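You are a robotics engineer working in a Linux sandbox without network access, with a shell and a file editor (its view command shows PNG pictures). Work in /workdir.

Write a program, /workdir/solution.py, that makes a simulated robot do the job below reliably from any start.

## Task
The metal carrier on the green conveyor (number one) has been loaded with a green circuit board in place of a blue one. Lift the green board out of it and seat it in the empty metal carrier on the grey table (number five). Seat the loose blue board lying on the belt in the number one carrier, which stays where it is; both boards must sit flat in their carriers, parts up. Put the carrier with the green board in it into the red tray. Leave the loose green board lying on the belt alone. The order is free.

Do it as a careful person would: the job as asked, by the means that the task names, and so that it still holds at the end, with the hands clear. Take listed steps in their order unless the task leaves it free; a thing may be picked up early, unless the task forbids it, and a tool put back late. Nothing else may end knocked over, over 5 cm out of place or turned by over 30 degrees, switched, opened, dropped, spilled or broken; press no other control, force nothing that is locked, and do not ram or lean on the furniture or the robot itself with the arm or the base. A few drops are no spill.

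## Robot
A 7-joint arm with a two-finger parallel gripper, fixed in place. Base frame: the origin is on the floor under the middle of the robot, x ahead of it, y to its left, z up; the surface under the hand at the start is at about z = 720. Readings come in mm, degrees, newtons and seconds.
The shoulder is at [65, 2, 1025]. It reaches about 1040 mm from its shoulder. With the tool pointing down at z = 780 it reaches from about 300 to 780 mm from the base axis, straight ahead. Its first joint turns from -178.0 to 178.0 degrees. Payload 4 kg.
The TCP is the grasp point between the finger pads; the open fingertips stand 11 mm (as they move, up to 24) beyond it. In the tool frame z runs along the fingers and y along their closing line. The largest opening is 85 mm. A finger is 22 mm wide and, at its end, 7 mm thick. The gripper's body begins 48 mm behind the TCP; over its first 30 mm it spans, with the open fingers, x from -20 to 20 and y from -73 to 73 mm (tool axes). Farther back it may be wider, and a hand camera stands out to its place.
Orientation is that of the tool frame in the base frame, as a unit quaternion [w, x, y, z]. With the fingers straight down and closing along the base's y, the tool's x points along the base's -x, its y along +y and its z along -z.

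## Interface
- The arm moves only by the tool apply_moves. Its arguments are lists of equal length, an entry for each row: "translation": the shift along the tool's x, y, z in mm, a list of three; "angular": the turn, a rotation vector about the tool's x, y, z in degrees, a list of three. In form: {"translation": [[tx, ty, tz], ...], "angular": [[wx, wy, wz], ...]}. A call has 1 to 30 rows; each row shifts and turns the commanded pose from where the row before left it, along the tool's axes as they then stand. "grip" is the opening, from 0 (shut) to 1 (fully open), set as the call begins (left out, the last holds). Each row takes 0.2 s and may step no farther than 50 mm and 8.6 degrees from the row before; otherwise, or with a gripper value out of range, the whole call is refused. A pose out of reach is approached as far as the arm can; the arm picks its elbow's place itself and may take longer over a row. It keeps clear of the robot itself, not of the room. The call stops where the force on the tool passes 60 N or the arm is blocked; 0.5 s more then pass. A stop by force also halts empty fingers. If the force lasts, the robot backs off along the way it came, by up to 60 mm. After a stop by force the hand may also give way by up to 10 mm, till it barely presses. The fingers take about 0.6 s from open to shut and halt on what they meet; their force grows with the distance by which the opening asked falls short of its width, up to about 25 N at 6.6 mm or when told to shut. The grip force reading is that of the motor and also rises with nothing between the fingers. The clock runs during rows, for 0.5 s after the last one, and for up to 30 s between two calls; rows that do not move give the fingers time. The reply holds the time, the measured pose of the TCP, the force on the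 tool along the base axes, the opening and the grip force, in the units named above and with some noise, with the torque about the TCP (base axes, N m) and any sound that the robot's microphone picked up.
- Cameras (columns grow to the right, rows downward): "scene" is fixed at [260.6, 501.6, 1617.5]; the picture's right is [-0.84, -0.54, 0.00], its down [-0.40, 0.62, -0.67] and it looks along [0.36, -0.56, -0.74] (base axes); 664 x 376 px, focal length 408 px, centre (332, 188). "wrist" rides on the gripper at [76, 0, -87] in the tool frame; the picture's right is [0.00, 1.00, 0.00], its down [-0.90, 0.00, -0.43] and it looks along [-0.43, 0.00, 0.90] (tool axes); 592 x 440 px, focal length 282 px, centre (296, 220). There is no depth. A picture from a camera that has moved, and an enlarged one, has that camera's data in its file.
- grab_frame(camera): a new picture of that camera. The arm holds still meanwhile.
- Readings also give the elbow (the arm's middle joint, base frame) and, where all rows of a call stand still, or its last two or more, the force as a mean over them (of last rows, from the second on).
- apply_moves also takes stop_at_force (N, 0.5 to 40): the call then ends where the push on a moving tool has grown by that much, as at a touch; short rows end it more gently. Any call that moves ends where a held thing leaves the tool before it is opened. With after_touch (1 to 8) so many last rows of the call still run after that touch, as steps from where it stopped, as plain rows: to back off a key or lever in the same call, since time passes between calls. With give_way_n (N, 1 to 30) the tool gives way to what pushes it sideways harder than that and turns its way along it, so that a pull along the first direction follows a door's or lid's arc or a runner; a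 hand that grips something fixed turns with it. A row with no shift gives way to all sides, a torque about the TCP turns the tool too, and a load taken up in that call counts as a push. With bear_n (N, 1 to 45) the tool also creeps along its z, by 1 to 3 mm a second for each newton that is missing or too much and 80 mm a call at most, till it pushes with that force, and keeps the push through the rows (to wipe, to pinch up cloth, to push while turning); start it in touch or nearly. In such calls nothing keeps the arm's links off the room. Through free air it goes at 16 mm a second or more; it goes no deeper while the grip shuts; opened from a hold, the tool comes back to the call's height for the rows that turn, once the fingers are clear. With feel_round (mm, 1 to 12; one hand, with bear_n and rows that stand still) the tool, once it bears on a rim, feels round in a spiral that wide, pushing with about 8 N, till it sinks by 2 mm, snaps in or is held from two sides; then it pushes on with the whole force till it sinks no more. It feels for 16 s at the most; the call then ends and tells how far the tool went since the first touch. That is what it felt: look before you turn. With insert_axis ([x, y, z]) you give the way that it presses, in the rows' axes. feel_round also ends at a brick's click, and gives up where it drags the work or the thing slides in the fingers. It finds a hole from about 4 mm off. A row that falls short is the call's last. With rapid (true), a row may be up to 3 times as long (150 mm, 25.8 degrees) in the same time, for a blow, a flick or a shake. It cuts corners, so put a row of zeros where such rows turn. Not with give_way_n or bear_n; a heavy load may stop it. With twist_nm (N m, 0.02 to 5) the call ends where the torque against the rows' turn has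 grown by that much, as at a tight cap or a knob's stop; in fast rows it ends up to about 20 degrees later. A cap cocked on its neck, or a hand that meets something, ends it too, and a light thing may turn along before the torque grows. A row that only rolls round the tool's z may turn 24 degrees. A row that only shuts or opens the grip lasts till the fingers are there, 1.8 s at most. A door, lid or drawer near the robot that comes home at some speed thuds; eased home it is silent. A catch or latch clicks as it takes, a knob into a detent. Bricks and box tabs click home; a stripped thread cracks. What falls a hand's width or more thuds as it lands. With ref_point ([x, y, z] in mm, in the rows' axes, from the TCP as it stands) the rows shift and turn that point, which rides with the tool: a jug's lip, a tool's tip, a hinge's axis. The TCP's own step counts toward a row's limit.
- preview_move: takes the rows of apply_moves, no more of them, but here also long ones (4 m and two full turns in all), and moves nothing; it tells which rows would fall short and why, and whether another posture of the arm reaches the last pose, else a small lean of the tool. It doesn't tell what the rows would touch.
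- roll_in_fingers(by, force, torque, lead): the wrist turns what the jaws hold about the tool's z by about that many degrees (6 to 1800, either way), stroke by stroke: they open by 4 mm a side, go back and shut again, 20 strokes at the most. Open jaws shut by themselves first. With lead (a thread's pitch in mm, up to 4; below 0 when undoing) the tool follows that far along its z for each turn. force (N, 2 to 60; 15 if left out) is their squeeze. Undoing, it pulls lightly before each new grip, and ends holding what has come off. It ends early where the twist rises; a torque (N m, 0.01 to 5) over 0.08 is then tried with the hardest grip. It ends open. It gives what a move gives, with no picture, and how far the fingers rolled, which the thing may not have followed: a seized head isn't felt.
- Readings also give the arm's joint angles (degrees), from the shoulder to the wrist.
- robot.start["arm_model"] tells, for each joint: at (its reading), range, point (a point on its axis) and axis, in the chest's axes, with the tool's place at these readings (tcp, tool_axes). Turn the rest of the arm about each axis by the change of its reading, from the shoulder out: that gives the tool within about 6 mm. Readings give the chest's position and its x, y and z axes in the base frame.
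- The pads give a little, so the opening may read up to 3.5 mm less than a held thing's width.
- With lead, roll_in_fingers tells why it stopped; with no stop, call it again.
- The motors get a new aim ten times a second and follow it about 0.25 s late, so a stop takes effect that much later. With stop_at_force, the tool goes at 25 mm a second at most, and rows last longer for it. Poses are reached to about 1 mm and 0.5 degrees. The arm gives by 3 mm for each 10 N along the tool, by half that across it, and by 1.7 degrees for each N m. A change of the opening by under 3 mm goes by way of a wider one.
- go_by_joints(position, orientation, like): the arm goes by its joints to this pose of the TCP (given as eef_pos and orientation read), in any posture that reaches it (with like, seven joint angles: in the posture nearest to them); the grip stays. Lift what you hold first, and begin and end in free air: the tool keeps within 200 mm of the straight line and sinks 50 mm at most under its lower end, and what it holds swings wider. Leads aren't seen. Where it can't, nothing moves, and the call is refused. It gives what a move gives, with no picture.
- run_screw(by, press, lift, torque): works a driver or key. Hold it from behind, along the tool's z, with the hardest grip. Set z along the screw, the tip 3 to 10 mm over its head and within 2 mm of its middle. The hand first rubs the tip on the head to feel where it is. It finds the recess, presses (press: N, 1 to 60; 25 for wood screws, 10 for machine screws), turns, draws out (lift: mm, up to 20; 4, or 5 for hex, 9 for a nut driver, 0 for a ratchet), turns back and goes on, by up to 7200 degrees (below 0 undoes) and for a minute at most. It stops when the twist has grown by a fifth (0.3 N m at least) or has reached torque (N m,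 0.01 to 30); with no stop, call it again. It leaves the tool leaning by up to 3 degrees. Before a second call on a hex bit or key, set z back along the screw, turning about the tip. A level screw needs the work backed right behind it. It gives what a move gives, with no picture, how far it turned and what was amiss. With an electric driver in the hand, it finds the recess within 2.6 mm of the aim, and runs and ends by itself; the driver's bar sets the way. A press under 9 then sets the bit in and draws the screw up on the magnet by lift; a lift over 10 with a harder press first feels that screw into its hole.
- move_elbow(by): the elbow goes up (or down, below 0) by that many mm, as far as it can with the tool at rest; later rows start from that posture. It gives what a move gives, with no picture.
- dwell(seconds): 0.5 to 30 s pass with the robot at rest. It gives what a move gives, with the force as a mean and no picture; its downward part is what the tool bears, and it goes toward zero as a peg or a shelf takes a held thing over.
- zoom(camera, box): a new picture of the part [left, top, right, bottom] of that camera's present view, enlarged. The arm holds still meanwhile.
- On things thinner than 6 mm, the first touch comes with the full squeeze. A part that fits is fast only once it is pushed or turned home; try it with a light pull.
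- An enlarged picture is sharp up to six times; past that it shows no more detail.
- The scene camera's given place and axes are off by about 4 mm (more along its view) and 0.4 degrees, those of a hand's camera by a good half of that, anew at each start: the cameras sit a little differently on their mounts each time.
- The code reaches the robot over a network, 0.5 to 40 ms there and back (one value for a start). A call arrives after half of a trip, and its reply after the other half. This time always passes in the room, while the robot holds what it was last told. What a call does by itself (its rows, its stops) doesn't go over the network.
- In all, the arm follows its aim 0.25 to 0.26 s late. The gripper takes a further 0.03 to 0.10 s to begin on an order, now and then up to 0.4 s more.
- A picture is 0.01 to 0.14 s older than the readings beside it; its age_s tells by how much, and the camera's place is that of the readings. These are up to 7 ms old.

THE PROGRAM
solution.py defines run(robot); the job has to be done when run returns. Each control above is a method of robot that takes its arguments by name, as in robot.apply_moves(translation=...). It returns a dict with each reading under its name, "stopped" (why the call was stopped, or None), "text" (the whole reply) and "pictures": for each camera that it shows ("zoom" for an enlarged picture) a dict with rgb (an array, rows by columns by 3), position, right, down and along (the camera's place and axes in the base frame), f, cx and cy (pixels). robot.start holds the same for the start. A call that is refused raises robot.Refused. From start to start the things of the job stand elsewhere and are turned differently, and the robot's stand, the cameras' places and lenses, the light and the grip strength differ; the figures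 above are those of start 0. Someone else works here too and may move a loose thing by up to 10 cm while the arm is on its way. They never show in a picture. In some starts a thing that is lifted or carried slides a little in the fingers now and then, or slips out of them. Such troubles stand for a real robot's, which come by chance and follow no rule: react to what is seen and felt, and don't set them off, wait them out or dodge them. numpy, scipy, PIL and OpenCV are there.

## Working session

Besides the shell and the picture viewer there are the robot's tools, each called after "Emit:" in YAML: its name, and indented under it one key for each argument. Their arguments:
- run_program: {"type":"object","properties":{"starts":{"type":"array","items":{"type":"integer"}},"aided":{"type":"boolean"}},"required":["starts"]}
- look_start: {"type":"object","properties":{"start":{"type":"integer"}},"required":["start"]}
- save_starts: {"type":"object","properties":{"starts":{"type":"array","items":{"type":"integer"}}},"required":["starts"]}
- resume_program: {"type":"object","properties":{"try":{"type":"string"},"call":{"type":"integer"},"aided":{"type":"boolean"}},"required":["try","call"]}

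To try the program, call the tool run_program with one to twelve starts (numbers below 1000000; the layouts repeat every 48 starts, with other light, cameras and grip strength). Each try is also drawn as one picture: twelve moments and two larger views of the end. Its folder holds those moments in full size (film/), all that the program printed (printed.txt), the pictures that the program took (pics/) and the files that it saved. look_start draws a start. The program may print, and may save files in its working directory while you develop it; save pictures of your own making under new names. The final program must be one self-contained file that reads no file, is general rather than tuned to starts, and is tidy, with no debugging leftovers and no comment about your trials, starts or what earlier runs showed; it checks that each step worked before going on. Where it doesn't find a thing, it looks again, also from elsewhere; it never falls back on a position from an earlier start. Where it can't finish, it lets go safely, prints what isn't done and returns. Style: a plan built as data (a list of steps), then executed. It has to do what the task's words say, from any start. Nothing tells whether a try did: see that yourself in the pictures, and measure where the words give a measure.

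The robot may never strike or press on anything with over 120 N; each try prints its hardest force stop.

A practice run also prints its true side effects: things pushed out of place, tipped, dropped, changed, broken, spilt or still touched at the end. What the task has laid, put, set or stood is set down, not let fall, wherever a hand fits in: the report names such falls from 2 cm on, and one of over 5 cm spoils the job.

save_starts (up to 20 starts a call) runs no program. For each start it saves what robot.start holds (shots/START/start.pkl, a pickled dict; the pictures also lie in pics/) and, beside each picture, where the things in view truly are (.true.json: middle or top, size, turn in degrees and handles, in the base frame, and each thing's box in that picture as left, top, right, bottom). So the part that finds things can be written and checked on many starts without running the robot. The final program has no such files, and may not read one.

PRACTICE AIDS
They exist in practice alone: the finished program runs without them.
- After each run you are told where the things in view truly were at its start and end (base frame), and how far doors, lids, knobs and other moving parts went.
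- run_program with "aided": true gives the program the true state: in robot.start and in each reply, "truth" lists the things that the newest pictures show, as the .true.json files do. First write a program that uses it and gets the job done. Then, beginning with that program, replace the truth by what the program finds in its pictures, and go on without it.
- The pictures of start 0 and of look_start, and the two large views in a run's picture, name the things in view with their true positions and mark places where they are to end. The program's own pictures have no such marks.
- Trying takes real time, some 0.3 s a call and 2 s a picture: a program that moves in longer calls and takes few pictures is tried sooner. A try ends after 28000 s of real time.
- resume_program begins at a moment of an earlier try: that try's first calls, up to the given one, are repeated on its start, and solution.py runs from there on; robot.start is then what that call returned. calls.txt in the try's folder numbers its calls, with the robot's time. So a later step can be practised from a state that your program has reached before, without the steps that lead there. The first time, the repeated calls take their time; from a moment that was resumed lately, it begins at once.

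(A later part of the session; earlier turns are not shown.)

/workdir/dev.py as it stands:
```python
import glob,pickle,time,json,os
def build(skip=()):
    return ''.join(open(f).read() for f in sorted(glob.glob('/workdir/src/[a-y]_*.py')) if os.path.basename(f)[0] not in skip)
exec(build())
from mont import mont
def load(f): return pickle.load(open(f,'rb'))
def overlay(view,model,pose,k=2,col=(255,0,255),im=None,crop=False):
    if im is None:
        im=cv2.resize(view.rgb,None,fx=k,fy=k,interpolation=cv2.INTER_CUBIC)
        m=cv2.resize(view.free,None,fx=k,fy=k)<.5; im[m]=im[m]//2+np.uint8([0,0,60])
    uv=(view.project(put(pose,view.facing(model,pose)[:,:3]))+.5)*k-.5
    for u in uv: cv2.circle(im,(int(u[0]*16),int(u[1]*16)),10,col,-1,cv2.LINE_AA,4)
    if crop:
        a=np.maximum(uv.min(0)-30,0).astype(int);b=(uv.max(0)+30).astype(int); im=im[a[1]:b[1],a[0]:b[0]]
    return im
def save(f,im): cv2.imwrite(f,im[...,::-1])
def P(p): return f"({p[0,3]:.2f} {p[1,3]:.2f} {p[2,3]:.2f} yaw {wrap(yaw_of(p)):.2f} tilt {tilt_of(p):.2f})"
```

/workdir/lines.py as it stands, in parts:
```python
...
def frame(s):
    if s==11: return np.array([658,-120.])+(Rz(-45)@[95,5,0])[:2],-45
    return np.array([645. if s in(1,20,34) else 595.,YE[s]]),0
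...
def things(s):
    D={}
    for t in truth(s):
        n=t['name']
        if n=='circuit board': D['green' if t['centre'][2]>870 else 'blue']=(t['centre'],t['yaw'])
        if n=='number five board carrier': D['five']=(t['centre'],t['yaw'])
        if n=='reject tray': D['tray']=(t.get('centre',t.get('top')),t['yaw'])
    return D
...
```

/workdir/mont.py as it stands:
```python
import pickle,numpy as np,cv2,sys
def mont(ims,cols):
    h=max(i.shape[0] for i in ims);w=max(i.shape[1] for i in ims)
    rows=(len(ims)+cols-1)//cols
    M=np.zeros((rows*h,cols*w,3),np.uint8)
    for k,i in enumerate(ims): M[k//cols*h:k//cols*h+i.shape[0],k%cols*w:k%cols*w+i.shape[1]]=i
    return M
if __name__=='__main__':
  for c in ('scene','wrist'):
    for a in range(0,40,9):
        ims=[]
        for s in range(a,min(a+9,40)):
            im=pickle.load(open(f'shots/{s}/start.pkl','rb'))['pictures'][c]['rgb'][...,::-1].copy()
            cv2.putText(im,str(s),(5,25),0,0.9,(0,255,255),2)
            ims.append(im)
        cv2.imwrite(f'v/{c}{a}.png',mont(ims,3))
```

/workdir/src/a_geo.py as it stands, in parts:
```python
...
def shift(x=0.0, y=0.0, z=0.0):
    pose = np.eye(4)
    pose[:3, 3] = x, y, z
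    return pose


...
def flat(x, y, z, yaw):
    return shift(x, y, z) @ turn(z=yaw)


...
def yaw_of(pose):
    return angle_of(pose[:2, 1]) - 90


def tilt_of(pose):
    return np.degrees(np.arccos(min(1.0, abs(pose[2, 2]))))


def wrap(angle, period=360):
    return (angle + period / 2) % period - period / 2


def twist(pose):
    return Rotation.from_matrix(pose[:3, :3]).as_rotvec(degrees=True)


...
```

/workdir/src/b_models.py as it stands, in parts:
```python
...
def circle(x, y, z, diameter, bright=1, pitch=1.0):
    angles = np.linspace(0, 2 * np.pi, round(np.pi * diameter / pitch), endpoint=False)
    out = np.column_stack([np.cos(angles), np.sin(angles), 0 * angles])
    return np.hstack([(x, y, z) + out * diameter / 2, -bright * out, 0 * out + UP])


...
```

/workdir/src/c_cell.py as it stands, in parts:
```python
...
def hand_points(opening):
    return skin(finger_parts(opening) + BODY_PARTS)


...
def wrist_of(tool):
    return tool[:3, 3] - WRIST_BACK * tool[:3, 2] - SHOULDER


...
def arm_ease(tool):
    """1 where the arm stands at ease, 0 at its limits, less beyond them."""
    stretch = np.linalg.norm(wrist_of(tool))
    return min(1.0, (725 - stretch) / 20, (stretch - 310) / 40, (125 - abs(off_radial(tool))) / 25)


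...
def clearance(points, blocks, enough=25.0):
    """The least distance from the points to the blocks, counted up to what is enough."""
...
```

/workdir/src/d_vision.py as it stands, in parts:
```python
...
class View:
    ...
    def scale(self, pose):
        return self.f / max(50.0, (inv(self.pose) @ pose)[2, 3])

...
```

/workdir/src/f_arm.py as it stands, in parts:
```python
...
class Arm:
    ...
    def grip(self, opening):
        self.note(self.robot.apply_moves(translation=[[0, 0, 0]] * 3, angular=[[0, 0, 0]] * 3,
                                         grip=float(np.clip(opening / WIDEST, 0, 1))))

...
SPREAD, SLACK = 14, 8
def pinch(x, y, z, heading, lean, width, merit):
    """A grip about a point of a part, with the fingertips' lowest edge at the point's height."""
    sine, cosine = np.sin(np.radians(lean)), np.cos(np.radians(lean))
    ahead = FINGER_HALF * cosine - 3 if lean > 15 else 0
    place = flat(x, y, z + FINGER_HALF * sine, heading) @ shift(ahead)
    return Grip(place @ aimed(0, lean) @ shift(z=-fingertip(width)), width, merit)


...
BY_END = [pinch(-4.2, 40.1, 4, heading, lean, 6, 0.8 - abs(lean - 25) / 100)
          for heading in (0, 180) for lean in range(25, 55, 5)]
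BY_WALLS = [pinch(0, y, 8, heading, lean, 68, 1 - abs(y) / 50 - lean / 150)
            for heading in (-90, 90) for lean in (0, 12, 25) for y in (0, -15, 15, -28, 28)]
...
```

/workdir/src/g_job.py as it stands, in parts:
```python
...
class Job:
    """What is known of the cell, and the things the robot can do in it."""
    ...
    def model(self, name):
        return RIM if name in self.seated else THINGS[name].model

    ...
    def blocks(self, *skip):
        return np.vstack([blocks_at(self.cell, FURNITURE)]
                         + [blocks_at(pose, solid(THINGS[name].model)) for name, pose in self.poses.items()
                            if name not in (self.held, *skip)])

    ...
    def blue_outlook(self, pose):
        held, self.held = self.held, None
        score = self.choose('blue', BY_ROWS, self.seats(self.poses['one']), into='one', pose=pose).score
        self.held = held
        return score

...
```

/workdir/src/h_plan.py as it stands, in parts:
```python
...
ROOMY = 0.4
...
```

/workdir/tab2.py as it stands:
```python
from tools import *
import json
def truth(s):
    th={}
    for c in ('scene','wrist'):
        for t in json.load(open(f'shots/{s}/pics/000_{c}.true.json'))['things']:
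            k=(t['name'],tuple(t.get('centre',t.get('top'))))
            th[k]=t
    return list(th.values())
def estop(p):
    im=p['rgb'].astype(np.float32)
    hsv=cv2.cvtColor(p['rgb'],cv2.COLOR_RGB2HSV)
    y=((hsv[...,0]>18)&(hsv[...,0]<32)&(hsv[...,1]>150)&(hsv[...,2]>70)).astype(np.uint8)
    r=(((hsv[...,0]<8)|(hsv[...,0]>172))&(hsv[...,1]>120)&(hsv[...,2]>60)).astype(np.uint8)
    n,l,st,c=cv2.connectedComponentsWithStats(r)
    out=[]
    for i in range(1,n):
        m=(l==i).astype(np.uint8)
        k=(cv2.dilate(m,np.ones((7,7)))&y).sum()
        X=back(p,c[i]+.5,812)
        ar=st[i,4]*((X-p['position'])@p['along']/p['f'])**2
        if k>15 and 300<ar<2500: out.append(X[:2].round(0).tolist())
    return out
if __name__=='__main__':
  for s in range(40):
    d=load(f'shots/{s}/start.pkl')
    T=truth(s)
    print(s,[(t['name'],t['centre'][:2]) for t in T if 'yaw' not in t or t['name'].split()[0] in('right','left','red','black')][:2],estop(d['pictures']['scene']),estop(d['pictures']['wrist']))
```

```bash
        """A view that tells, for points given through the pose of the first picture, what would be hidden."""
        return View(self.lens, self.mount, self.screens(self.lens_tool, load))

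    def picture(self, model=None, pose=None, margin=18, load=True):
        """A new picture of the hand camera, enlarged on a part if one is given."""
        if model is None:
            picture = self.robot.grab_frame(camera='wrist')['pictures']['wrist']
        else:
            sight = self.sight()
            pixels = sight.project(put(self.lens_tool @ inv(self.arm.tool) @ pose, outline(model)))
            size = np.array(sight.rgb.shape[1::-1])
            pad = margin * sight.scale(self.lens_tool @ inv(self.arm.tool) @ pose)
            half = size / 2 * np.clip(((np.ptp(pixels, axis=0) + 2 * pad) / size).max(), 1 / 6, 1)
            middle = np.clip((pixels.min(0) + pixels.max(0)) / 2, half, size - half)
            box = [int(round(limit)) for limit in (*(middle - half), *(middle + half))]
            picture = self.robot.zoom(camera='wrist', box=box)['pictures']['zoom']
        return View(picture, self.mount, self.screens(self.arm.tool, load))

    def vantage(self, name, like):
        """A free pose, turned like the given one, from which the camera sees most of a thing."""
        pose, sight, body, blocks = self.poses[name], self.sight(), self.body(), self.blocks()
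        points = put(pose, self.model(name).edges[::3, :3])
        eye, options = inv(self.lens_tool) @ sight.pose, []
        for distance, angle in itertools.product((190, 240, 300, 380), (0, 12, 22, 28)):
            tool = like.copy()
            tool[:3, 3] += points.mean(0) - put(like @ eye @ turn(x=angle), (0, 0, distance))
            tool = within_reach(tool, 340, 715)
            seen = sight.shows(put(self.lens_tool @ inv(tool), points)).mean()
            options.append((seen - distance / 1500 - angle / 300 + clearance(put(tool, body), blocks, 18) / 9, tool))
        return max(options, key=lambda option: option[0])[1]

    def overhead(self, name):
        return aimed(angle_of(self.poses[name][:3, 3] - SHOULDER), EYE_TILT)

    def recognise(self, name, view, guess, reach=14, swing=9):
        """Where a picture shows the thing near a guess, or None."""
        thing, model = THINGS[name], self.model(name)
        agreed, pose = locate(view, model, guess, reach, swing)
        if agreed < AGREED or thing.colour and colour_of(view, pose) != thing.colour:
            return None
        if name == self.held or thing.model is TRAY:
            return pose
        level = min((sum(rest) for rest in thing.rests), key=lambda z: abs(z - pose[2, 3]))
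        if tilt_of(pose) > 2.5 or abs(level - pose[2, 3]) > (3 if self.calibrated else 8):
            return pose
        return fit(view, model, flat(*view.ground(view.project(pose[:3, 3]), level), yaw_of(pose)), 3, (0.6,))[1]

    def confirm(self, name, guess, reach=14, swing=9):
        pose = self.recognise(name, self.picture(self.model(name), guess, reach + 4), guess, reach, swing)
        if pose is None or self.mistaken(name, pose):
            return False
        self.poses[name] = pose
        return True

    def mistaken(self, name, pose):
        """Whether a green board that was seen is the other one."""
        if name == 'spare':
            return pose[2, 3] > BELT + SEAT / 2
        if name != 'green' or pose[2, 3] < BELT - 20:
            return False
        if 'green' not in self.poses:
            return pose[2, 3] < BELT + SEAT / 2
        return apart(pose, self.poses['green']) > min(150, apart(pose, self.poses.get('spare', shift())))

    def scan(self, names, surface):
        """Look for things on a surface in one wide picture. Gives the names of those that were found."""
        view, (xs, ys), found = self.picture(), ZONES[surface], []

        def allowed(points):
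            x, y, _ = np.moveaxis(put(inv(self.cell), points), -1, 0)
            return (x > xs[0]) & (x < xs[1]) & (y > ys[0]) & (y < ys[1])

        @lru_cache(maxsize=None)
        def guesses(kind, level):
            middle = flat(*view.ground(view.centre * (1, 0.7), level), 0)
            model = THINGS[kind].model
            return sweep(view, model, middle, 350, 180, GRAIN[model.size], allowed)

        for name in names:
            thing = THINGS[name]
            options = [option for base, height in thing.rests if base == surface and height != TRAY_FLOOR
                       for option in guesses('blue' if thing.colour else name, base + height)]
            options = [(score, pose) for score, pose in options if score > PLAUSIBLE[thing.model.size]
                       and (not thing.colour or colour_of(view, pose) == thing.colour and not self.mistaken(name, pose))]
            if any(self.confirm(name, pose) for _, pose in sorted(options, key=lambda option: -option[0])[:3]):
                found.append(name)
        return found

    def search(self, names, surfaces, also=()):
        """Go from station to station till the things are found. Gives the names of those that were not."""
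        names, also = list(names), list(also)
        for surface in surfaces:
            for x, y in STATIONS[surface]:
                if not names:
                    return []
                like = self.arm.tool if self.held else aimed(yaw_of(self.cell), EYE_TILT)
                eye = like @ inv(self.lens_tool) @ self.sight().pose
                offset = put(self.cell, (x, y, STATION_HEIGHT[surface])) - eye[:3, 3]
                self.go(within_reach(shift(*offset) @ like, 340, 715))
                found = self.scan(names + also, surface)
                names, also = [n for n in names if n not in found], [n for n in also if n not in found]
        return names

    def find(self, name, like=None):
        """Measure a thing anew from close by; if it is not where it was, look round, then everywhere."""
        surfaces = sorted({base for base, _ in THINGS[name].rests})
        if name in self.poses:
            surfaces.sort(key=lambda base: base != (BELT if put(inv(self.cell), self.poses[name][:3, 3])[0] > 70 else TABLE))
            like = self.overhead(name) if like is None else like
            self.go(self.vantage(name, like))
            if self.confirm(name, self.poses[name]):
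                return
        if not (name in self.poses and self.scan([name], surfaces[0])) and self.search([name], surfaces):
            raise Lost(f'{THINGS[name].label} is nowhere to be seen')
        self.go(self.vantage(name, self.overhead(name) if like is None else like))
        if not self.confirm(name, self.poses[name]):
            raise Again(f'{THINGS[name].label} cannot be made out')

    def regard_load(self, view=None):
        """Measure how the held thing sits in the fingers."""
        guess = self.arm.tool @ inv(self.grip.tool)
        view = view or self.picture(self.model(self.held), guess, load=False)
        for pitch in 0, -7, 7, -14, 14:
            pose = self.recognise(self.held, view, self.arm.tool @ turn(y=pitch) @ inv(self.grip.tool))
            if pose is not None:
                self.poses[self.held], self.grip = pose, self.grip._replace(tool=inv(pose) @ self.arm.tool)
                return True
        return False

    def check_seat(self, board, carrier):
        """Look whether the board lies flat on the carrier's posts, inside its rim."""
        self.seated[carrier] = board
        try:
            self.find(carrier, self.arm.tool if apart(self.arm.tool, self.poses[carrier]) < 60 else None)
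        finally:
            del self.seated[carrier]
        view = self.picture(RIM, self.poses[carrier], 10)
        agreed, pose = locate(view, BOARD, self.poses[carrier] @ shift(z=SEAT), 10, 180)
        if agreed < AGREED or colour_of(view, pose) != board:
            return False
        self.poses[board] = pose
        corners = put(inv(fit(view, RIM, self.poses[carrier], 4, (0.6, 0.5))[1]) @ pose, outline(BOARD)[::2])
        if (np.abs(corners - (0, 0, SEAT)) < (32.6, 48.6, 1.6)).all():
            self.seated[carrier] = board
        return carrier in self.seated

    # ---- handling

    def pick(self, name, grip):
        planned = self.poses[name]
        self.arm.grip(grip.width + SPREAD if grip.width > 40 else WIDEST)
        self.find(name, planned @ grip.tool)
        change = inv(planned) @ self.poses[name]
        if np.linalg.norm(change[:3, 3]) > 4 or np.linalg.norm(twist(change)) > 3:
            raise Again(f'{THINGS[name].label} lies elsewhere than planned')
        if grip.width <= 40:
            self.arm.grip(grip.width + SPREAD)
        grasp = self.poses[name] @ grip.tool
        self.go(raised(grasp, 35))
        if not (self.settle(raised(grasp, 12), 1.2) and self.settle(grasp, 0.7)):
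            self.back_up(35)
            raise Again(f'the fingers met something on their way to {THINGS[name].label}')
        self.arm.grip(0)
        if not max(0.3, grip.width - 4) < self.arm.opening < grip.width + 2.5:
            self.let_go(grip.width + SPREAD)
            raise Again(f'the fingers did not close on {THINGS[name].label}')
        self.poses.pop(self.seated.get(name), None)
        self.seated = {carrier: board for carrier, board in self.seated.items() if board != name}
        self.held, self.grip = name, Grip(inv(self.poses[name]) @ self.arm.tool, self.arm.opening, 1.0)
        self.run_through(leg(self.arm.tool, raised(self.arm.tool, 10), 2.5))

    def let_go(self, opening):
        self.held = None
        self.arm.grip(opening)
        self.back_up(35)

    def take(self, name, grips, targets, **context):
        """Have the thing in the hand, by a grip that suits one of the targets."""
        if self.held not in (None, name):
            self.park()
        if not self.held:
            if name not in self.poses:
                self.find(name)
            choice = self.choose(name, grips, targets(), **context)
            if not choice.grip:
                self.find(name)
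                raise Again(f'no way to take {THINGS[name].label}')
            self.pick(name, choice.grip)

    def aim(self, targets, **context):
        """The best target for the thing as it is held; with none, the thing is put aside."""
        name, choice = self.held, self.choose(self.held, (), targets, **context)
        if not choice.grip:
            self.park()
            raise Again(f'{THINGS[name].label} cannot be brought to its place by this grip')
        return choice.target

    def set_down(self, target):
        self.go(raised(target @ self.grip.tool, 45))
        self.regard_load()
        goal = target @ self.grip.tool
        if self.settle(raised(goal, 40), 2.0) and self.settle(raised(goal, 8), 1.5):
            self.feel_down(raised(goal, -8), 1.5)
        if self.arm.tool[2, 3] > goal[2, 3] + 7:
            self.back_up(45)
            raise Again('something is in the way')
        self.let_go(self.grip.width + SLACK)

    def spots(self, name, surface):
        """Free places for a thing, the nearer and the less turned the better."""
        pose, level = self.poses[name], sum(next(rest for rest in THINGS[name].rests if rest[0] == surface))
        along = put(inv(self.cell), pose[:3, 3])[1] + np.arange(-200, 201, 25)
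        xs, (low, high) = {TABLE: ((-150, -125, -100), (-720, -120)), BELT: ((215, 235, 255, 275), (-620, 250))}[surface]
        spots = [self.cell @ flat(x, y, level, yaw) for x in xs for y in along if low < y < high
                 for yaw in range(0, 360, 15)]
        return [Target(spot, np.exp(-apart(spot, pose) / 900 - abs(wrap(yaw_of(spot) - yaw_of(pose))) / 900))
                for spot in spots]

    def surface_under(self, name):
        return BELT if self.poses[name][2, 3] > BELT - 20 and put(inv(self.cell), self.poses[name][:3, 3])[0] > 70 else TABLE

    def park(self):
        """Set what is held down on a free place."""
        surface = self.surface_under(self.held) if THINGS[self.held].colour else TABLE
        choice = self.choose(self.held, (), self.spots(self.held, surface))
        if not choice.grip:
            raise Lost(f'no place to set {THINGS[self.held].label} down')
        self.set_down(choice.target)

    def seats(self, carrier):
        return [Target(carrier @ flat(0, 0, SEAT, yaw), 1.0) for yaw in (0, 180)]

    def tray_places(self):
        lengthwise = itertools.product((0, -10, 10), (0, -4, 4), (90, 80, 100, 70, 110))
        crosswise = itertools.product((0, -12, 12, -22, 22), [0], [0])
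        return [Target(self.poses['tray'] @ flat(x, y, TRAY_FLOOR, yaw + flip), 1 - abs(x) / 200 - abs(y) / 200)
                for x, y, yaw in (*lengthwise, *crosswise) for flip in (0, 180)]

    def seat(self, board, carrier):
        self.take(board, BY_ROWS, lambda: self.seats(self.poses[carrier]), into=carrier)
        self.find(carrier, self.aim(self.seats(self.poses[carrier]), into=carrier) @ self.grip.tool)
        place = inv(self.poses[carrier]) @ self.aim(self.seats(self.poses[carrier]), into=carrier)

        def goal(height):
            return raised(self.poses[carrier] @ place @ self.grip.tool, height)

        self.go(goal(25))
        self.regard_load()
        for _ in range(6):
            self.settle(goal(5.5), 0.8)
            view = self.picture(RIM, self.poses[carrier], 8, load=False)
            if not self.regard_load(view):
                break
            view.hide([put(self.poses[board], outline(BOARD) * (1, 1, 0.14))])
            agreed, rim = locate(view, RIM, self.poses[carrier], 4, 3, freedom=3)
            if agreed < 0.4:
                break
            self.poses[carrier] = rim
            self.settle(goal(4.3), 0.45)
            self.feel_down(goal(-3), 0.8)
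            if self.arm.tool[2, 3] < goal(1.3)[2, 3]:
                self.let_go(self.grip.width + SPREAD)
                if self.check_seat(board, carrier):
                    return
                raise Again(f'{THINGS[board].label} does not lie flat in {THINGS[carrier].label}')
        self.back_up(30)
        raise Again(f'{THINGS[board].label} does not go into {THINGS[carrier].label}')

    def reposition(self, name, grips, outlook):
        """Set a thing down nearby, where the next step has room."""
        surface = self.surface_under(name)
        self.take(name, grips, lambda: self.spots(name, surface), outlook=outlook)
        self.set_down(self.aim(self.spots(name, surface), outlook=outlook))
        self.find(name)

    # ---- the steps

    def find_the_cell(self):
        view = View(self.lens, self.mount, self.screens(self.arm.tool))
        for _ in range(4):
            line = find_yellow_line(view)
            self.cell = None if line is None else find_cell(view, line)
            if self.cell is not None:
                break
            step = 150 * line[:3, 1] if line is not None else (0, 0, 40)
            self.run_through(leg(self.arm.tool, shift(*step) @ self.arm.tool, 35))
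            view = self.picture()
        else:
            raise Lost('the emergency stop beside the yellow line is nowhere to be seen')
        _, along, _ = put(inv(self.cell), SHOULDER)
        self.arm.swing_to(self.cell @ shift(-170, np.clip(along, -400, -200), 1090) @ aimed(0, EYE_TILT))

    def survey(self):
        missing = (self.search([name for name in ('five', 'tray') if name not in self.poses], [TABLE])
                   + self.search([name for name in ('green', 'blue') if name not in self.poses], [BELT], ['spare']))
        if 'green' in self.poses:
            self.poses['one'], self.seated['one'] = self.poses['green'] @ shift(z=-SEAT), 'green'
        if missing:
            raise Again('not seen: ' + ', '.join(THINGS[name].label for name in missing))

    def calibrate(self):
        """Find how the camera sits on its mount, from three views of the green board."""
        sights, corners = [], outline(BOARD)[::2]
        for swing in 40, 0, -40:
            self.go(self.vantage('green', turn(z=swing) @ self.overhead('green') @ turn(y=5)))
            view = self.picture(BOARD, self.poses['green'])
            agreed, pose = locate(view, BOARD, self.poses['green'], 14, 9)
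            if agreed < AGREED:
                self.find('green')
                raise Again('the green board has moved')
            sights.append((view.given, inv(view.pose) @ pose))
        rest = flat(*pose[:2, 3], BELT + SEAT, yaw_of(pose))

        def errors(values):
            seen = [put(given @ nudge(values[:6]) @ board, corners) for given, board in sights]
            return np.r_[np.ravel(seen - put(rest @ nudge(values[6:]), corners)),
                         values[:6] / (5, 5, 0.7, 5, 0.7, 0.7)]

        solved = least_squares(errors, np.zeros(9))
        if np.abs(solved.fun[:-6]).max() > 1.5:
            raise Again('the views of the green board disagree')
        self.mount, self.calibrated = nudge(solved.x[:6]), True
        self.poses['green'] = rest @ nudge(solved.x[6:])
        self.poses['one'] = self.poses['green'] @ shift(z=-SEAT)

    def five_outlook(self, pose):
        known, self.poses['five'] = self.poses['five'], pose
        held, self.held = self.held, self.held if self.held != 'five' else None
        score = (self.choose('green', BY_ROWS, self.seats(pose), into='five').score
                 * self.choose('five', BY_WALLS, [Target(pose, 1.0)]).score)
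        self.poses['five'], self.held = known, held
        return score

    def blue_outlook(self, pose):
        held, self.held = self.held, None
        score = self.choose('blue', BY_ROWS, self.seats(self.poses['one']), into='one', pose=pose).score
        self.held = held
        return score

    def stow(self):
        self.take('five', BY_WALLS, self.tray_places)
        self.find('tray', self.aim(self.tray_places()) @ self.grip.tool)
        self.set_down(self.aim(self.tray_places()))
        self.check_seat('green', 'five')

    def stowed(self):
        if self.held == 'five' or self.seated.get('five') != 'green':
            return False
        corners = put(inv(self.poses['tray']) @ self.poses['five'], outline(CARRIER)[::2])
        return (np.abs(corners - (0, 0, TRAY_FLOOR)) < (80, 60, 6)).all()

    def inspect(self):
        self.arm.grip(WIDEST)
        self.check_seat('green', 'five')
        self.find('tray')
        self.check_seat('blue', 'one')
        self.inspected = True


E
cat > src/h_plan.py <<'E'
# ---------------------------------------------------------------- the plan

Step = namedtuple('Step', 'name done act tries needs optional', defaults=((), False))
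ROOMY = 0.4


def build_plan(job):
    def known(*names):
        return all(name in job.poses for name in names)

    return [
        Step('find the cell', lambda: job.cell is not None, job.find_the_cell, 2),
        Step('find the parts', lambda: known('one', 'five', 'tray', 'blue'), job.survey, 2, ['find the cell']),
        Step('calibrate the hand camera', lambda: job.calibrated, job.calibrate, 3, ['find the parts'], True),
        Step('make room round carrier five',
             lambda: 'five' in job.seated or not known('green') or job.five_outlook(job.poses['five']) > ROOMY
             and job.held != 'five',
             lambda: job.reposition('five', BY_WALLS + BY_ONE_WALL, job.five_outlook), 5, ['find the parts'], True),
        Step('seat the green board in carrier five', lambda: job.seated.get('five') == 'green',
             lambda: job.seat('green', 'five'), 10, ['find the parts']),
        Step('put carrier five into the red tray', job.stowed, job.stow, 8, ['seat the green board in carrier five']),
        Step('turn the blue board towards the hand',
             lambda: job.seated.get('one') == 'blue' or job.blue_outlook(job.poses['blue']) > ROOMY
             and (job.held != 'blue' or job.grip.width > 40) or job.held == 'blue' and job.grip.width > 40,
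             lambda: job.reposition('blue', BY_ROWS + BY_END, job.blue_outlook), 6, ['find the parts'], True),
        Step('seat the blue board in carrier one', lambda: job.seated.get('one') == 'blue',
             lambda: job.seat('blue', 'one'), 10, ['find the parts']),
        Step('inspect the work', lambda: job.inspected, job.inspect, 4,
             ['put carrier five into the red tray', 'seat the blue board in carrier one']),
    ]


def next_step(plan, tries):
    """The first step that is not done, has what it needs, and has tries left."""
    done = set()
    for step in plan:
        if done.issuperset(step.needs):
            if step.done():
                done.add(step.name)
            elif tries[step.name] > 0:
                return step, done
    return None, done


def run(robot):
    job = Job(robot)
    plan = build_plan(job)
    tries = {step.name: step.tries for step in plan}
    while True:
        step, done = next_step(plan, tries)
        if step is None:
            break
        tries[step.name] -= 1
        print(step.name)
        try:
            step.act()
        except (Again, robot.Refused) as trouble:
            print(f'  did not work: {trouble}')
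        except Lost as trouble:
            print(f'  given up: {trouble}')
            tries[step.name] = 0
    try:
        if job.held:
            job.park()
        if job.cell is not None:
            job.back_up(60)
    except (Again, Lost, robot.Refused) as trouble:
        print(f'could not clear the hand: {trouble}')
    for step in plan:
        if step.name not in done and not step.optional:
            print(f'NOT DONE: {step.name}')
E
python3 - <<'E'
import re
p='/workdir/src/d_vision.py';s=open(p).read()
s=s.replace("""        self.free[2:-2, 2:-2] = 1
        for corners in screens:
""","""        self.free[2:-2, 2:-2] = 1
        self.hide(screens)

    def hide(self, screens):
        for corners in screens:
""")
s+='''GRAIN = {BOARD.size: 1.25, CARRIER.size: 1.6, TRAY.size: 2.5}
PLAUSIBLE = {BOARD.size: 0.12, CARRIER.size: 0.3, TRAY.size: 0.4}


def locate(view, model, guess, reach, swing, freedom=6):
    """Match coarsely, then finely, then fit. Gives the share of edges that agree, and the pose."""
    grain = GRAIN[model.size]
    for reach, swing, grain in (reach, swing, grain), (3 * grain, 4, 0.4 * grain):
        found = sweep(view, model, guess, reach, swing, grain)
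        if not found:
            return 0.0, guess
        guess = found[0][1]
    if model is TRAY:
        return fit(view, model, guess, 3, (5, 3, 3))
    return fit(view, model, guess, freedom)


'''
open(p,'w').write(s)
E
cat > t3.py <<'E'
from dev import *
import lines
class R:
    Refused=Exception
for s in range(40):
    r=R();r.start=load(f'shots/{s}/start.pkl');j=Job(r)
    o,a=lines.frame(s);j.cell=flat(*o,0,a);D=lines.things(s)
    for n,z in (('green',873),('blue',851),('five',720),('tray',720)): j.poses[n]=flat(*D[n][0][:2],z,D[n][1])
    j.poses['one']=j.poses['green']@shift(z=-23);j.seated['one']='green'
    def G(c):
        if not c.grip: return '0'
        t=c.grip.tool;return f"{c.score:.2f}/w{c.grip.width}L{tilt_of(t):.0f}m{c.grip.merit:.2f}"
    t=time.time();out=f"{s} g0 {G(j.choose('green',BY_ROWS,[Target(j.poses['green'],1)],into='one'))}"
    f=j.five_outlook(j.poses['five']);out+=f" five {f:.2f}"
    if f<ROOMY:
        c=j.choose('five',BY_WALLS+BY_ONE_WALL,j.spots('five',TABLE),outlook=j.five_outlook);out+=f" -> {G(c)}"
        if c.grip: out+=f" d{apart(c.target,j.poses['five']):.0f} o{j.five_outlook(c.target):.2f}";j.poses['five']=c.target
    out+=f" seat {G(j.choose('green',BY_ROWS,j.seats(j.poses['five']),into='five'))}"
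    j.seated={'five':'green'};del j.poses['green']
    c=j.choose('five',BY_WALLS,j.tray_places());out+=f" tray {G(c)}"
    if c.grip: e=inv(j.poses['tray'])@c.target;out+=f" {e[0,3]:.0f},{e[1,3]:.0f},{yaw_of(e)%180:.0f}"
    f=j.blue_outlook(j.poses['blue']);out+=f" | blue {f:.2f}"
    if f<ROOMY:
        c=j.choose('blue',BY_ROWS+BY_END,j.spots('blue',BELT),outlook=j.blue_outlook);out+=f" -> {G(c)}"
        if c.grip: out+=f" d{apart(c.target,j.poses['blue']):.0f} t{wrap(yaw_of(c.target)-yaw_of(j.poses['blue'])):.0f}";j.poses['blue']=c.target
    out+=f" seat {G(j.choose('blue',BY_ROWS,j.seats(j.poses['one']),into='one'))} {time.time()-t:.1f}s"
    print(out,flush=True)
E
python3 t3.py
```

```text
0 g0 1.00/w54L25m1.00 five 0.00 -> 0.47/w2L0m0.50 d46 o1.00 seat 1.00/w54L25m1.00 tray 0.60/w68L0m1.00 0,0,80 | blue 0.84 seat 0.84/w54L25m0.84 0.7s
1 g0 0.71/w54L25m1.00 five 0.92 seat 1.00/w54L25m1.00 tray 0.52/w68L12m0.92 0,-0,90 | blue 0.04 -> 0.03/w54L30m0.65 d151 t-26 seat 0.71/w54L25m1.00 1.7s
2 g0 1.00/w54L25m1.00 five 0.11 -> 0.95/w68L0m1.00 d12 o1.00 seat 1.00/w54L25m1.00 tray 0.60/w68L0m1.00 0,0,80 | blue 0.00 -> 0.57/w6L25m0.80 d152 t-49 seat 0.95/w54L30m0.95 2.5s
3 g0 1.00/w54L25m1.00 five 0.05 -> 0.94/w68L0m1.00 d4 o1.00 seat 1.00/w54L25m1.00 tray 0.60/w68L0m1.00 0,-0,80 | blue 0.85 seat 0.85/w54L40m0.85 1.9s
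4 g0 1.00/w54L25m1.00 five 0.92 seat 1.00/w54L25m1.00 tray 0.52/w68L12m0.92 0,-0,90 | blue 0.85 seat 0.85/w54L40m0.85 0.3s
5 g0 1.00/w54L25m1.00 five 1.00 seat 1.00/w54L25m1.00 tray 0.60/w68L0m1.00 0,0,80 | blue 0.00 -> 0.63/w6L30m0.75 d101 t9 seat 0.95/w54L30m0.95 1.6s
6 g0 1.00/w54L25m1.00 five 0.00 -> 0.94/w68L0m1.00 d1 o1.00 seat 1.00/w54L25m1.00 tray 0.60/w68L0m1.00 -0,-0,80 | blue 0.85 seat 0.85/w54L40m0.85 1.1s
7 g0 1.00/w54L25m1.00 five 1.00 seat 1.00/w54L25m1.00 tray 0.52/w68L12m0.92 0,0,90 | blue 0.00 -> 0.68/w6L25m0.80 d100 t-49 seat 1.00/w54L25m1.00 1.1s
8 g0 0.95/w54L30m0.95 five 0.00 -> 0.81/w68L12m0.92 d42 o0.95 seat 0.95/w54L30m0.95 tray 0.60/w68L0m1.00 0,0,80 | blue 0.24 -> 0.73/w6L25m0.80 d19 t-19 seat 0.95/w54L30m0.95 2.8s
9 g0 1.00/w54L25m1.00 five 0.92 seat 1.00/w54L25m1.00 tray 0.52/w68L12m0.92 0,-0,90 | blue 0.00 -> 0.71/w6L25m0.80 d31 t28 seat 0.95/w54L30m0.95 0.8s
10 g0 1.00/w54L25m1.00 five 0.00 -> 0.47/w2L0m0.50 d57 o1.00 seat 1.00/w54L25m1.00 tray 0.37/w68L12m0.92 -0,0,0 | blue 1.00 seat 1.00/w54L25m1.00 1.2s
11 g0 0.90/w54L35m0.90 five 0.87 seat 0.87/w54L35m0.90 tray 0.60/w68L0m1.00 0,0,80 | blue 0.90 seat 0.90/w54L35m0.90 0.6s
12 g0 1.00/w54L25m1.00 five 0.58 seat 0.58/w54L20m0.79 tray 0.60/w68L0m1.00 0,0,80 | blue 0.00 -> 0.75/w6L25m0.80 d22 t40 seat 1.00/w54L25m1.00 0.6s
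13 g0 1.00/w54L25m1.00 five 0.92 seat 1.00/w54L25m1.00 tray 0.52/w68L12m0.92 0,0,90 | blue 0.00 -> 0.51/w6L35m0.70 d200 t-38 seat 0.95/w54L30m0.95 1.9s
14 g0 1.00/w54L25m1.00 five 1.00 seat 1.00/w54L25m1.00 tray 0.60/w68L0m1.00 0,-0,80 | blue 1.00 seat 1.00/w54L25m1.00 0.5s
15 g0 1.00/w54L25m1.00 five 1.00 seat 1.00/w54L25m1.00 tray 0.37/w68L12m0.92 -0,0,0 | blue 0.80 seat 0.80/w54L45m0.80 0.9s
16 g0 1.00/w54L25m1.00 five 0.00 -> 0.48/w2L0m0.50 d28 o1.00 seat 1.00/w54L25m1.00 tray 0.60/w68L0m1.00 0,0,80 | blue 1.00 seat 1.00/w54L25m1.00 0.4s
17 g0 0.95/w54L30m0.95 five 0.03 -> 0.92/w68L0m1.00 d8 o0.95 seat 0.95/w54L30m0.95 tray 0.60/w68L0m1.00 0,0,80 | blue 0.00 -> 0.70/w6L25m0.80 d38 t39 seat 0.95/w54L30m0.95 3.2s
18 g0 1.00/w54L25m1.00 five 1.00 seat 1.00/w54L25m1.00 tray 0.60/w68L0m1.00 0,0,80 | blue 0.95 seat 0.95/w54L30m0.95 0.6s
19 g0 1.00/w54L25m1.00 five 0.92 seat 1.00/w54L25m1.00 tray 0.52/w68L12m0.92 0,0,90 | blue 0.00 -> 0.66/w6L25m0.80 d41 t52 seat 0.95/w54L30m0.95 1.0s
20 g0 0.95/w54L30m0.95 five 0.18 -> 0.90/w68L0m1.00 d12 o0.95 seat 0.95/w54L30m0.95 tray 0.60/w68L0m1.00 -0,0,80 | blue 0.00 -> 0.40/w6L30m0.75 d101 t40 seat 0.79/w54L45m0.80 4.3s
21 g0 1.00/w54L25m1.00 five 1.00 seat 1.00/w54L25m1.00 tray 0.60/w68L0m1.00 -0,0,80 | blue 0.36 -> 0.40/w6L30m0.75 d131 t-21 seat 1.00/w54L25m1.00 1.3s
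22 g0 0.95/w54L30m0.95 five 0.95 seat 0.95/w54L30m0.95 tray 0.60/w68L0m1.00 0,0,80 | blue 0.90 seat 0.90/w54L35m0.90 0.4s
23 g0 1.00/w54L25m1.00 five 1.00 seat 1.00/w54L25m1.00 tray 0.60/w68L0m1.00 -0,0,80 | blue 0.00 -> 0.75/w6L25m0.80 d13 t41 seat 1.00/w54L25m1.00 0.7s
24 g0 0.95/w54L30m0.95 five 0.02 -> 0.92/w68L0m1.00 d1 o0.95 seat 0.95/w54L30m0.95 tray 0.60/w68L0m1.00 0,-0,80 | blue 0.95 seat 0.95/w54L30m0.95 3.2s
25 g0 1.00/w54L25m1.00 five 1.00 seat 1.00/w54L25m1.00 tray 0.53/w68L0m1.00 0,-0,100 | blue 0.00 -> 0.67/w6L25m0.80 d63 t-50 seat 0.95/w54L30m0.95 1.2s
26 g0 1.00/w54L25m1.00 five 0.00 -> 0.48/w2L0m0.50 d31 o1.00 seat 1.00/w54L25m1.00 tray 0.60/w68L0m1.00 0,0,80 | blue 0.00 -> 0.69/w6L25m0.80 d78 t51 seat 1.00/w54L25m1.00 1.4s
27 g0 0.90/w54L35m0.90 five 0.00 -> 0.87/w68L0m1.00 d13 o0.90 seat 0.90/w54L35m0.90 tray 0.60/w68L0m1.00 0,0,80 | blue 0.85 seat 0.85/w54L40m0.85 5.0s
28 g0 1.00/w54L25m1.00 five 0.31 -> 0.52/w68L25m0.53 d29 o1.00 seat 1.00/w54L25m1.00 tray 0.60/w68L0m1.00 0,0,80 | blue 0.00 -> 0.76/w6L25m0.80 d1 t48 seat 1.00/w54L25m1.00 0.7s
29 g0 1.00/w54L25m1.00 five 0.88 seat 0.96/w54L25m1.00 tray 0.52/w68L12m0.92 -0,0,90 | blue 0.19 -> 0.69/w6L25m0.80 d81 t-5 seat 0.95/w54L30m0.95 0.9s
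30 g0 1.00/w54L25m1.00 five 0.76 seat 0.80/w54L25m1.00 tray 0.57/w68L0m1.00 0,-0,80 | blue 1.00 seat 1.00/w54L25m1.00 0.5s
31 g0 1.00/w54L25m1.00 five 0.54 seat 0.98/w54L25m1.00 tray 0.60/w68L0m1.00 0,0,80 | blue 0.95 seat 0.95/w54L30m0.95 0.4s
32 g0 0.95/w54L30m0.95 five 0.95 seat 0.95/w54L30m0.95 tray 0.60/w68L0m1.00 0,0,80 | blue 0.85 seat 0.85/w54L40m0.85 0.4s
33 g0 0.95/w54L30m0.95 five 0.00 -> 0.44/w2L0m0.50 d25 o0.95 seat 0.95/w54L30m0.95 tray 0.60/w68L0m1.00 0,0,80 | blue 0.95 seat 0.95/w54L30m0.95 4.5s
34 g0 0.95/w54L30m0.95 five 0.15 -> 0.45/w2L0m0.50 d38 o0.95 seat 0.95/w54L30m0.95 tray 0.60/w68L0m1.00 -0,0,80 | blue 0.00 -> 0.39/w6L35m0.70 d81 t-48 seat 0.64/w54L45m0.80 3.6s
35 g0 1.00/w54L25m1.00 five 0.92 seat 1.00/w54L25m1.00 tray 0.52/w68L12m0.92 0,-0,90 | blue 0.00 -> 0.69/w6L25m0.80 d76 t53 seat 1.00/w54L25m1.00 1.1s
36 g0 1.00/w54L25m1.00 five 1.00 seat 1.00/w54L25m1.00 tray 0.52/w68L12m0.92 0,0,90 | blue 0.00 -> 0 seat 0 0.4s
37 g0 1.00/w54L25m1.00 five 0.92 seat 1.00/w54L25m1.00 tray 0.52/w68L12m0.92 -0,-0,90 | blue 0.80 seat 0.80/w54L45m0.80 0.3s
38 g0 1.00/w54L25m1.00 five 0.01 -> 0.94/w68L0m1.00 d11 o1.00 seat 1.00/w54L25m1.00 tray 0.60/w68L0m1.00 0,0,80 | blue 0.04 -> 0.24/w6L50m0.55 d30 t23 seat 1.00/w54L25m1.00 2.2s
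39 g0 1.00/w54L25m1.00 five 1.00 seat 1.00/w54L25m1.00 tray 0.52/w68L12m0.92 0,0,90 | blue 0.84 seat 0.84/w54L25m0.84 0.6s
```

```bash
cd /workdir; cat > t4.py <<'E'
from dev import *
import lines,sys
class R: Refused=Exception
ims=[]
for s in map(int,sys.argv[1:]):
    r=R();r.start=load(f'shots/{s}/start.pkl');j=Job(r)
    o,a=lines.frame(s);j.cell=flat(*o,0,a);D=lines.things(s)
    for n,z in (('green',873),('blue',851),('five',720),('tray',720)): j.poses[n]=flat(*D[n][0][:2],z,D[n][1])
    j.poses['one']=j.poses['green']@shift(z=-23)
    B=j.blocks('blue');k=1.5
    im=np.full((600,600,3),255,np.uint8);c=j.poses['blue'][:2,3]
    px=lambda p:np.int32(np.stack([300-(p[...,1]-c[1])*k,300-(p[...,0]-c[0])*k],-1))
    for x,y,sx,sy,yaw,top in B:
        q=put(flat(x,y,0,yaw),[(-sx/2,-sy/2,0),(sx/2,-sy/2,0),(sx/2,sy/2,0),(-sx/2,sy/2,0)]);cv2.polylines(im,[px(q)],True,(0,0,0),1);cv2.putText(im,str(int(top)),tuple(px(np.array([x,y]))),0,.4,(0,0,255))
    for u in px(put(j.poses['blue'],BOARD_EDGES[:,:3])): cv2.circle(im,tuple(u),0,(0,0,255))
    best=[]
    for g in BY_ROWS+BY_END:
        t=j.poses['blue']@g.tool;best.append((round(arm_ease(t),2),round(clearance(put(t,hand_points(g.width+14)),B),1),g.width,round(tilt_of(t)),round(np.linalg.norm(wrist_of(t)))))
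    print(s,[tuple(map(float,b)) for b in sorted(best,reverse=True)[:8]])
    ims.append(im)
save('v/a.png',mont(ims,3))
E
python3 t4.py 36 1 38
```

```text
36 [(1.0, 0.0, 6.0, 50.0, 612.0), (1.0, 0.0, 6.0, 45.0, 634.0), (1.0, 0.0, 6.0, 40.0, 657.0), (1.0, 0.0, 6.0, 35.0, 682.0), (0.84, 0.0, 6.0, 30.0, 708.0), (-0.52, 0.0, 6.0, 25.0, 735.0), (-5.15, 25.0, 54.0, 45.0, 828.0), (-5.18, 25.0, 54.0, 45.0, 829.0)]
1 [(1.0, 2.4, 54.0, 30.0, 694.0), (1.0, 2.0, 54.0, 35.0, 688.0), (1.0, 1.1, 54.0, 35.0, 667.0), (1.0, 0.7, 54.0, 40.0, 653.0), (1.0, 0.4, 54.0, 40.0, 663.0), (1.0, 0.0, 54.0, 45.0, 639.0), (1.0, 0.0, 54.0, 45.0, 629.0), (1.0, 0.0, 54.0, 45.0, 618.0)]
38 [(1.0, 6.7, 6.0, 50.0, 633.0), (1.0, 5.7, 6.0, 45.0, 649.0), (1.0, 4.5, 6.0, 40.0, 668.0), (1.0, 4.2, 6.0, 35.0, 689.0), (0.73, 4.1, 6.0, 30.0, 710.0), (0.14, 7.5, 54.0, 45.0, 722.0), (0.03, 11.3, 54.0, 45.0, 724.0), (-0.09, 16.2, 54.0, 45.0, 727.0)]
```

View /workdir/v/a.png

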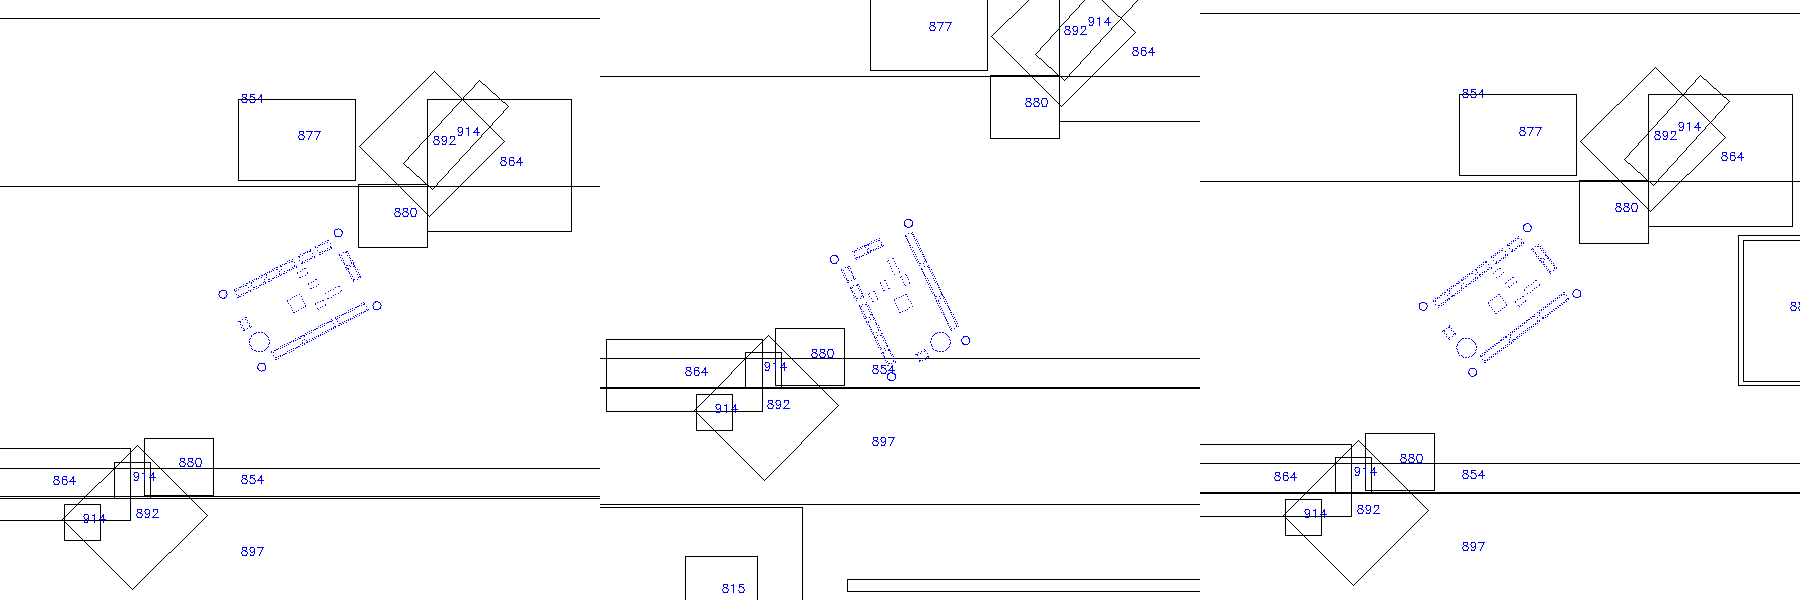

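```bash
cd /workdir; python3 - <<'E'
p='src/f_arm.py';s=open(p).read()
s=s.replace('''BY_WALLS =''','''BY_ONE_ROW = [pinch(x, y, 4.2, heading, lean, 6, 0.6 - abs(lean - 25) / 100)
              for heading in (-90, 90) for lean in (25, 35, 45)
              for x, y in ((24.5, -18), (24.5, 1.5), (24.5, 26), (-23.5, -19.5), (-23.5, 3.6), (-23.5, 30.5))]
BY_ROW_ENDS = [pinch(x, y, 4.2, heading, lean, width, 0.5 - abs(lean - 30) / 100)
               for x, y, width, heading, lean in ((-24.5, -0.2, 71, 0, 30), (-22.5, -0.2, 71, 0, 35), (-21, -0.2, 71, 0, 45),
                                                  (26, 2, 70, 180, 40), (24.5, 2, 70, 180, 45), (24, 2, 70, 180, 50),
                                                  (27, 2, 70, 0, 30), (-24, -0.2, 71, 180, 30))]
BY_WALLS =''')
open(p,'w').write(s)
p='src/h_plan.py';s=open(p).read()
s=s.replace("BY_ROWS + BY_END,","BY_ROWS + BY_END + BY_ONE_ROW + BY_ROW_ENDS,")
s=s.replace("""lambda: job.seated.get('one') == 'blue' or job.blue_outlook(job.poses['blue']) > ROOMY
             and (job.held != 'blue' or job.grip.width > 40) or job.held == 'blue' and job.grip.width > 40,""",
"""lambda: job.seated.get('one') == 'blue' or (abs(job.grip.width - 54) < 5 if job.held == 'blue'
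                                                         else job.blue_outlook(job.poses['blue']) > ROOMY),""")
open(p,'w').write(s)
p='src/g_job.py';s=open(p).read()
s=s.replace("""        self.arm.grip(grip.width + SPREAD if grip.width > 40 else WIDEST)
""","""        self.arm.grip(WIDEST)
""")
s=s.replace("""        if grip.width <= 40:
            self.arm.grip(grip.width + SPREAD)
""","""        self.arm.grip(grip.width + SPREAD)
""")
s=s.replace("1 - abs(x) / 200 - abs(y) / 200)","1 - (abs(x) + abs(y) + abs(yaw - 90) / 5) / 200)")
open(p,'w').write(s)
E
sed -i 's/BY_ROWS+BY_END,/BY_ROWS+BY_END+BY_ONE_ROW+BY_ROW_ENDS,/; s/for s in range(40)/import sys\nfor s in map(int,sys.argv[1:])/' t3.py; python3 t3.py 1 36 38 20 21 34 13
cat > src/z_dev.py <<'E'


# ======== DEV LOGGING ========
import pickle as _pk, time as _tm
def _P(p): return f"({p[0,3]:.1f} {p[1,3]:.1f} {p[2,3]:.1f} y{wrap(yaw_of(p)):.1f} t{tilt_of(p):.1f})"
_n=[0]
class _Proxy:
    def __init__(s,r): s._r=r; s.start=r.start; s.Refused=r.Refused; s.k=0
    def __getattr__(s,name):
        f=getattr(s._r,name)
        def g(**kw):
            s.k+=1
            r=f(**kw)
            if name in('apply_moves','go_by_joints'):
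                ex={k:v for k,v in kw.items() if k in('grip','stop_at_force')}
                snd=[l for l in r['text'].split('\n') if l.split(':')[0] not in('clock','eef_pos','orientation','contact_force','torque','grip_width','grip_force','joint angles','elbow','chest position','chest axes') and 'mean' not in l and not l.startswith('stopped')]
                print(f"    #{s.k} t{r['clock']:.0f} n{len(kw.get('translation',[]))} {ex or ''} {r['eef_pos']} F{r['contact_force']} g{r['grip_width']} q{[round(a) for a in r['joint angles']]} {(r['stopped'] or '')[:60]} {' '.join(snd)[:150]}")
            return r
        return g
_locate=locate
def locate(view,model,guess,*a,**k):
    q,p=_locate(view,model,guess,*a,**k);_n[0]+=1
    nm={BOARD.size:'board',CARRIER.size:'carrier' if len(model.edges)>len(RIM_EDGES) else 'rim',TRAY.size:'tray'}[model.size]
    print(f"    L{_n[0]} {nm} q{q:.2f} {_P(p)} from {_P(guess)} s{view.scale(p):.1f}")
    _pk.dump(dict(rgb=view.rgb,given=view.given,pose=view.pose,f=view.f,centre=view.centre,free=view.free>0,model=nm,guess=guess,res=p,q=q,a=a,k=k),open(f'L{_n[0]}.pkl','wb'))
    return q,p
_sweep=sweep
def sweep(view,model,guess,reach,swing,grain,allowed=None):
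    r=_sweep(view,model,guess,reach,swing,grain,allowed)
    if allowed: print('    sweep',model.size[0],guess[2,3].round(),[f"{s:.2f}{_P(p)}" for s,p in r])
    return r
_pick=Job.pick
def _pk2(s,name,grip):
    print(f"    PICK {name} w{grip.width} m{grip.merit:.2f} at {_P(s.poses[name])} tool {_P(s.poses[name]@grip.tool)}");return _pick(s,name,grip)
Job.pick=_pk2
_cal=Job.calibrate
def _c2(s):
    _cal(s);print('    MOUNT',s.mount[:3,3].round(2),twist(s.mount).round(2))
Job.calibrate=_c2
_rl=Job.regard_load
def _r2(s,view=None):
    a=s.grip.tool;r=_rl(s,view);d=a@inv(s.grip.tool);print('    INHAND',r,d[:3,3].round(2),twist(d).round(2));return r
Job.regard_load=_r2
_run=run
def run(robot):
    t=_tm.process_time();_run(_Proxy(robot));print('cpu',round(_tm.process_time()-t))
E
cat > build.py <<'E'
import glob,sys
fs=sorted(glob.glob('/workdir/src/*.py'))
if 'final' in sys.argv: fs=[f for f in fs if 'z_dev' not in f]
open('/workdir/solution.py','w').write(''.join(open(f).read() for f in fs))
E
python3 build.py; python3 -c "import solution"
```

```text
1 g0 0.71/w54L25m1.00 five 0.92 seat 1.00/w54L25m1.00 tray 0.52/w68L12m0.92 0,-0,90 | blue 0.04 -> 0.34/w6L25m0.60 d54 t-26 seat 0.68/w54L30m0.95 2.0s
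36 g0 1.00/w54L25m1.00 five 1.00 seat 1.00/w54L25m1.00 tray 0.52/w68L12m0.92 0,0,90 | blue 0.00 -> 0.30/w70L40m0.40 d13 t32 seat 0.80/w54L45m0.80 1.1s
38 g0 1.00/w54L25m1.00 five 0.01 -> 0.94/w68L0m1.00 d11 o1.00 seat 1.00/w54L25m1.00 tray 0.60/w68L0m1.00 0,0,80 | blue 0.04 -> 0.37/w70L40m0.40 d10 t23 seat 0.95/w54L30m0.95 1.8s
20 g0 0.95/w54L30m0.95 five 0.18 -> 0.90/w68L0m1.00 d12 o0.95 seat 0.95/w54L30m0.95 tray 0.60/w68L0m1.00 -0,0,80 | blue 0.00 -> 0.40/w6L30m0.75 d101 t40 seat 0.79/w54L45m0.80 4.7s
21 g0 1.00/w54L25m1.00 five 1.00 seat 1.00/w54L25m1.00 tray 0.60/w68L0m1.00 -0,0,80 | blue 0.36 -> 0.40/w6L30m0.75 d131 t-21 seat 1.00/w54L25m1.00 1.9s
34 g0 0.95/w54L30m0.95 five 0.15 -> 0.45/w2L0m0.50 d38 o0.95 seat 0.95/w54L30m0.95 tray 0.60/w68L0m1.00 -0,0,80 | blue 0.00 -> 0.39/w6L35m0.70 d81 t-48 seat 0.64/w54L45m0.80 3.2s
13 g0 1.00/w54L25m1.00 five 0.92 seat 1.00/w54L25m1.00 tray 0.52/w68L12m0.92 0,0,90 | blue 0.00 -> 0.51/w6L35m0.70 d200 t-38 seat 0.95/w54L30m0.95 2.3s
```

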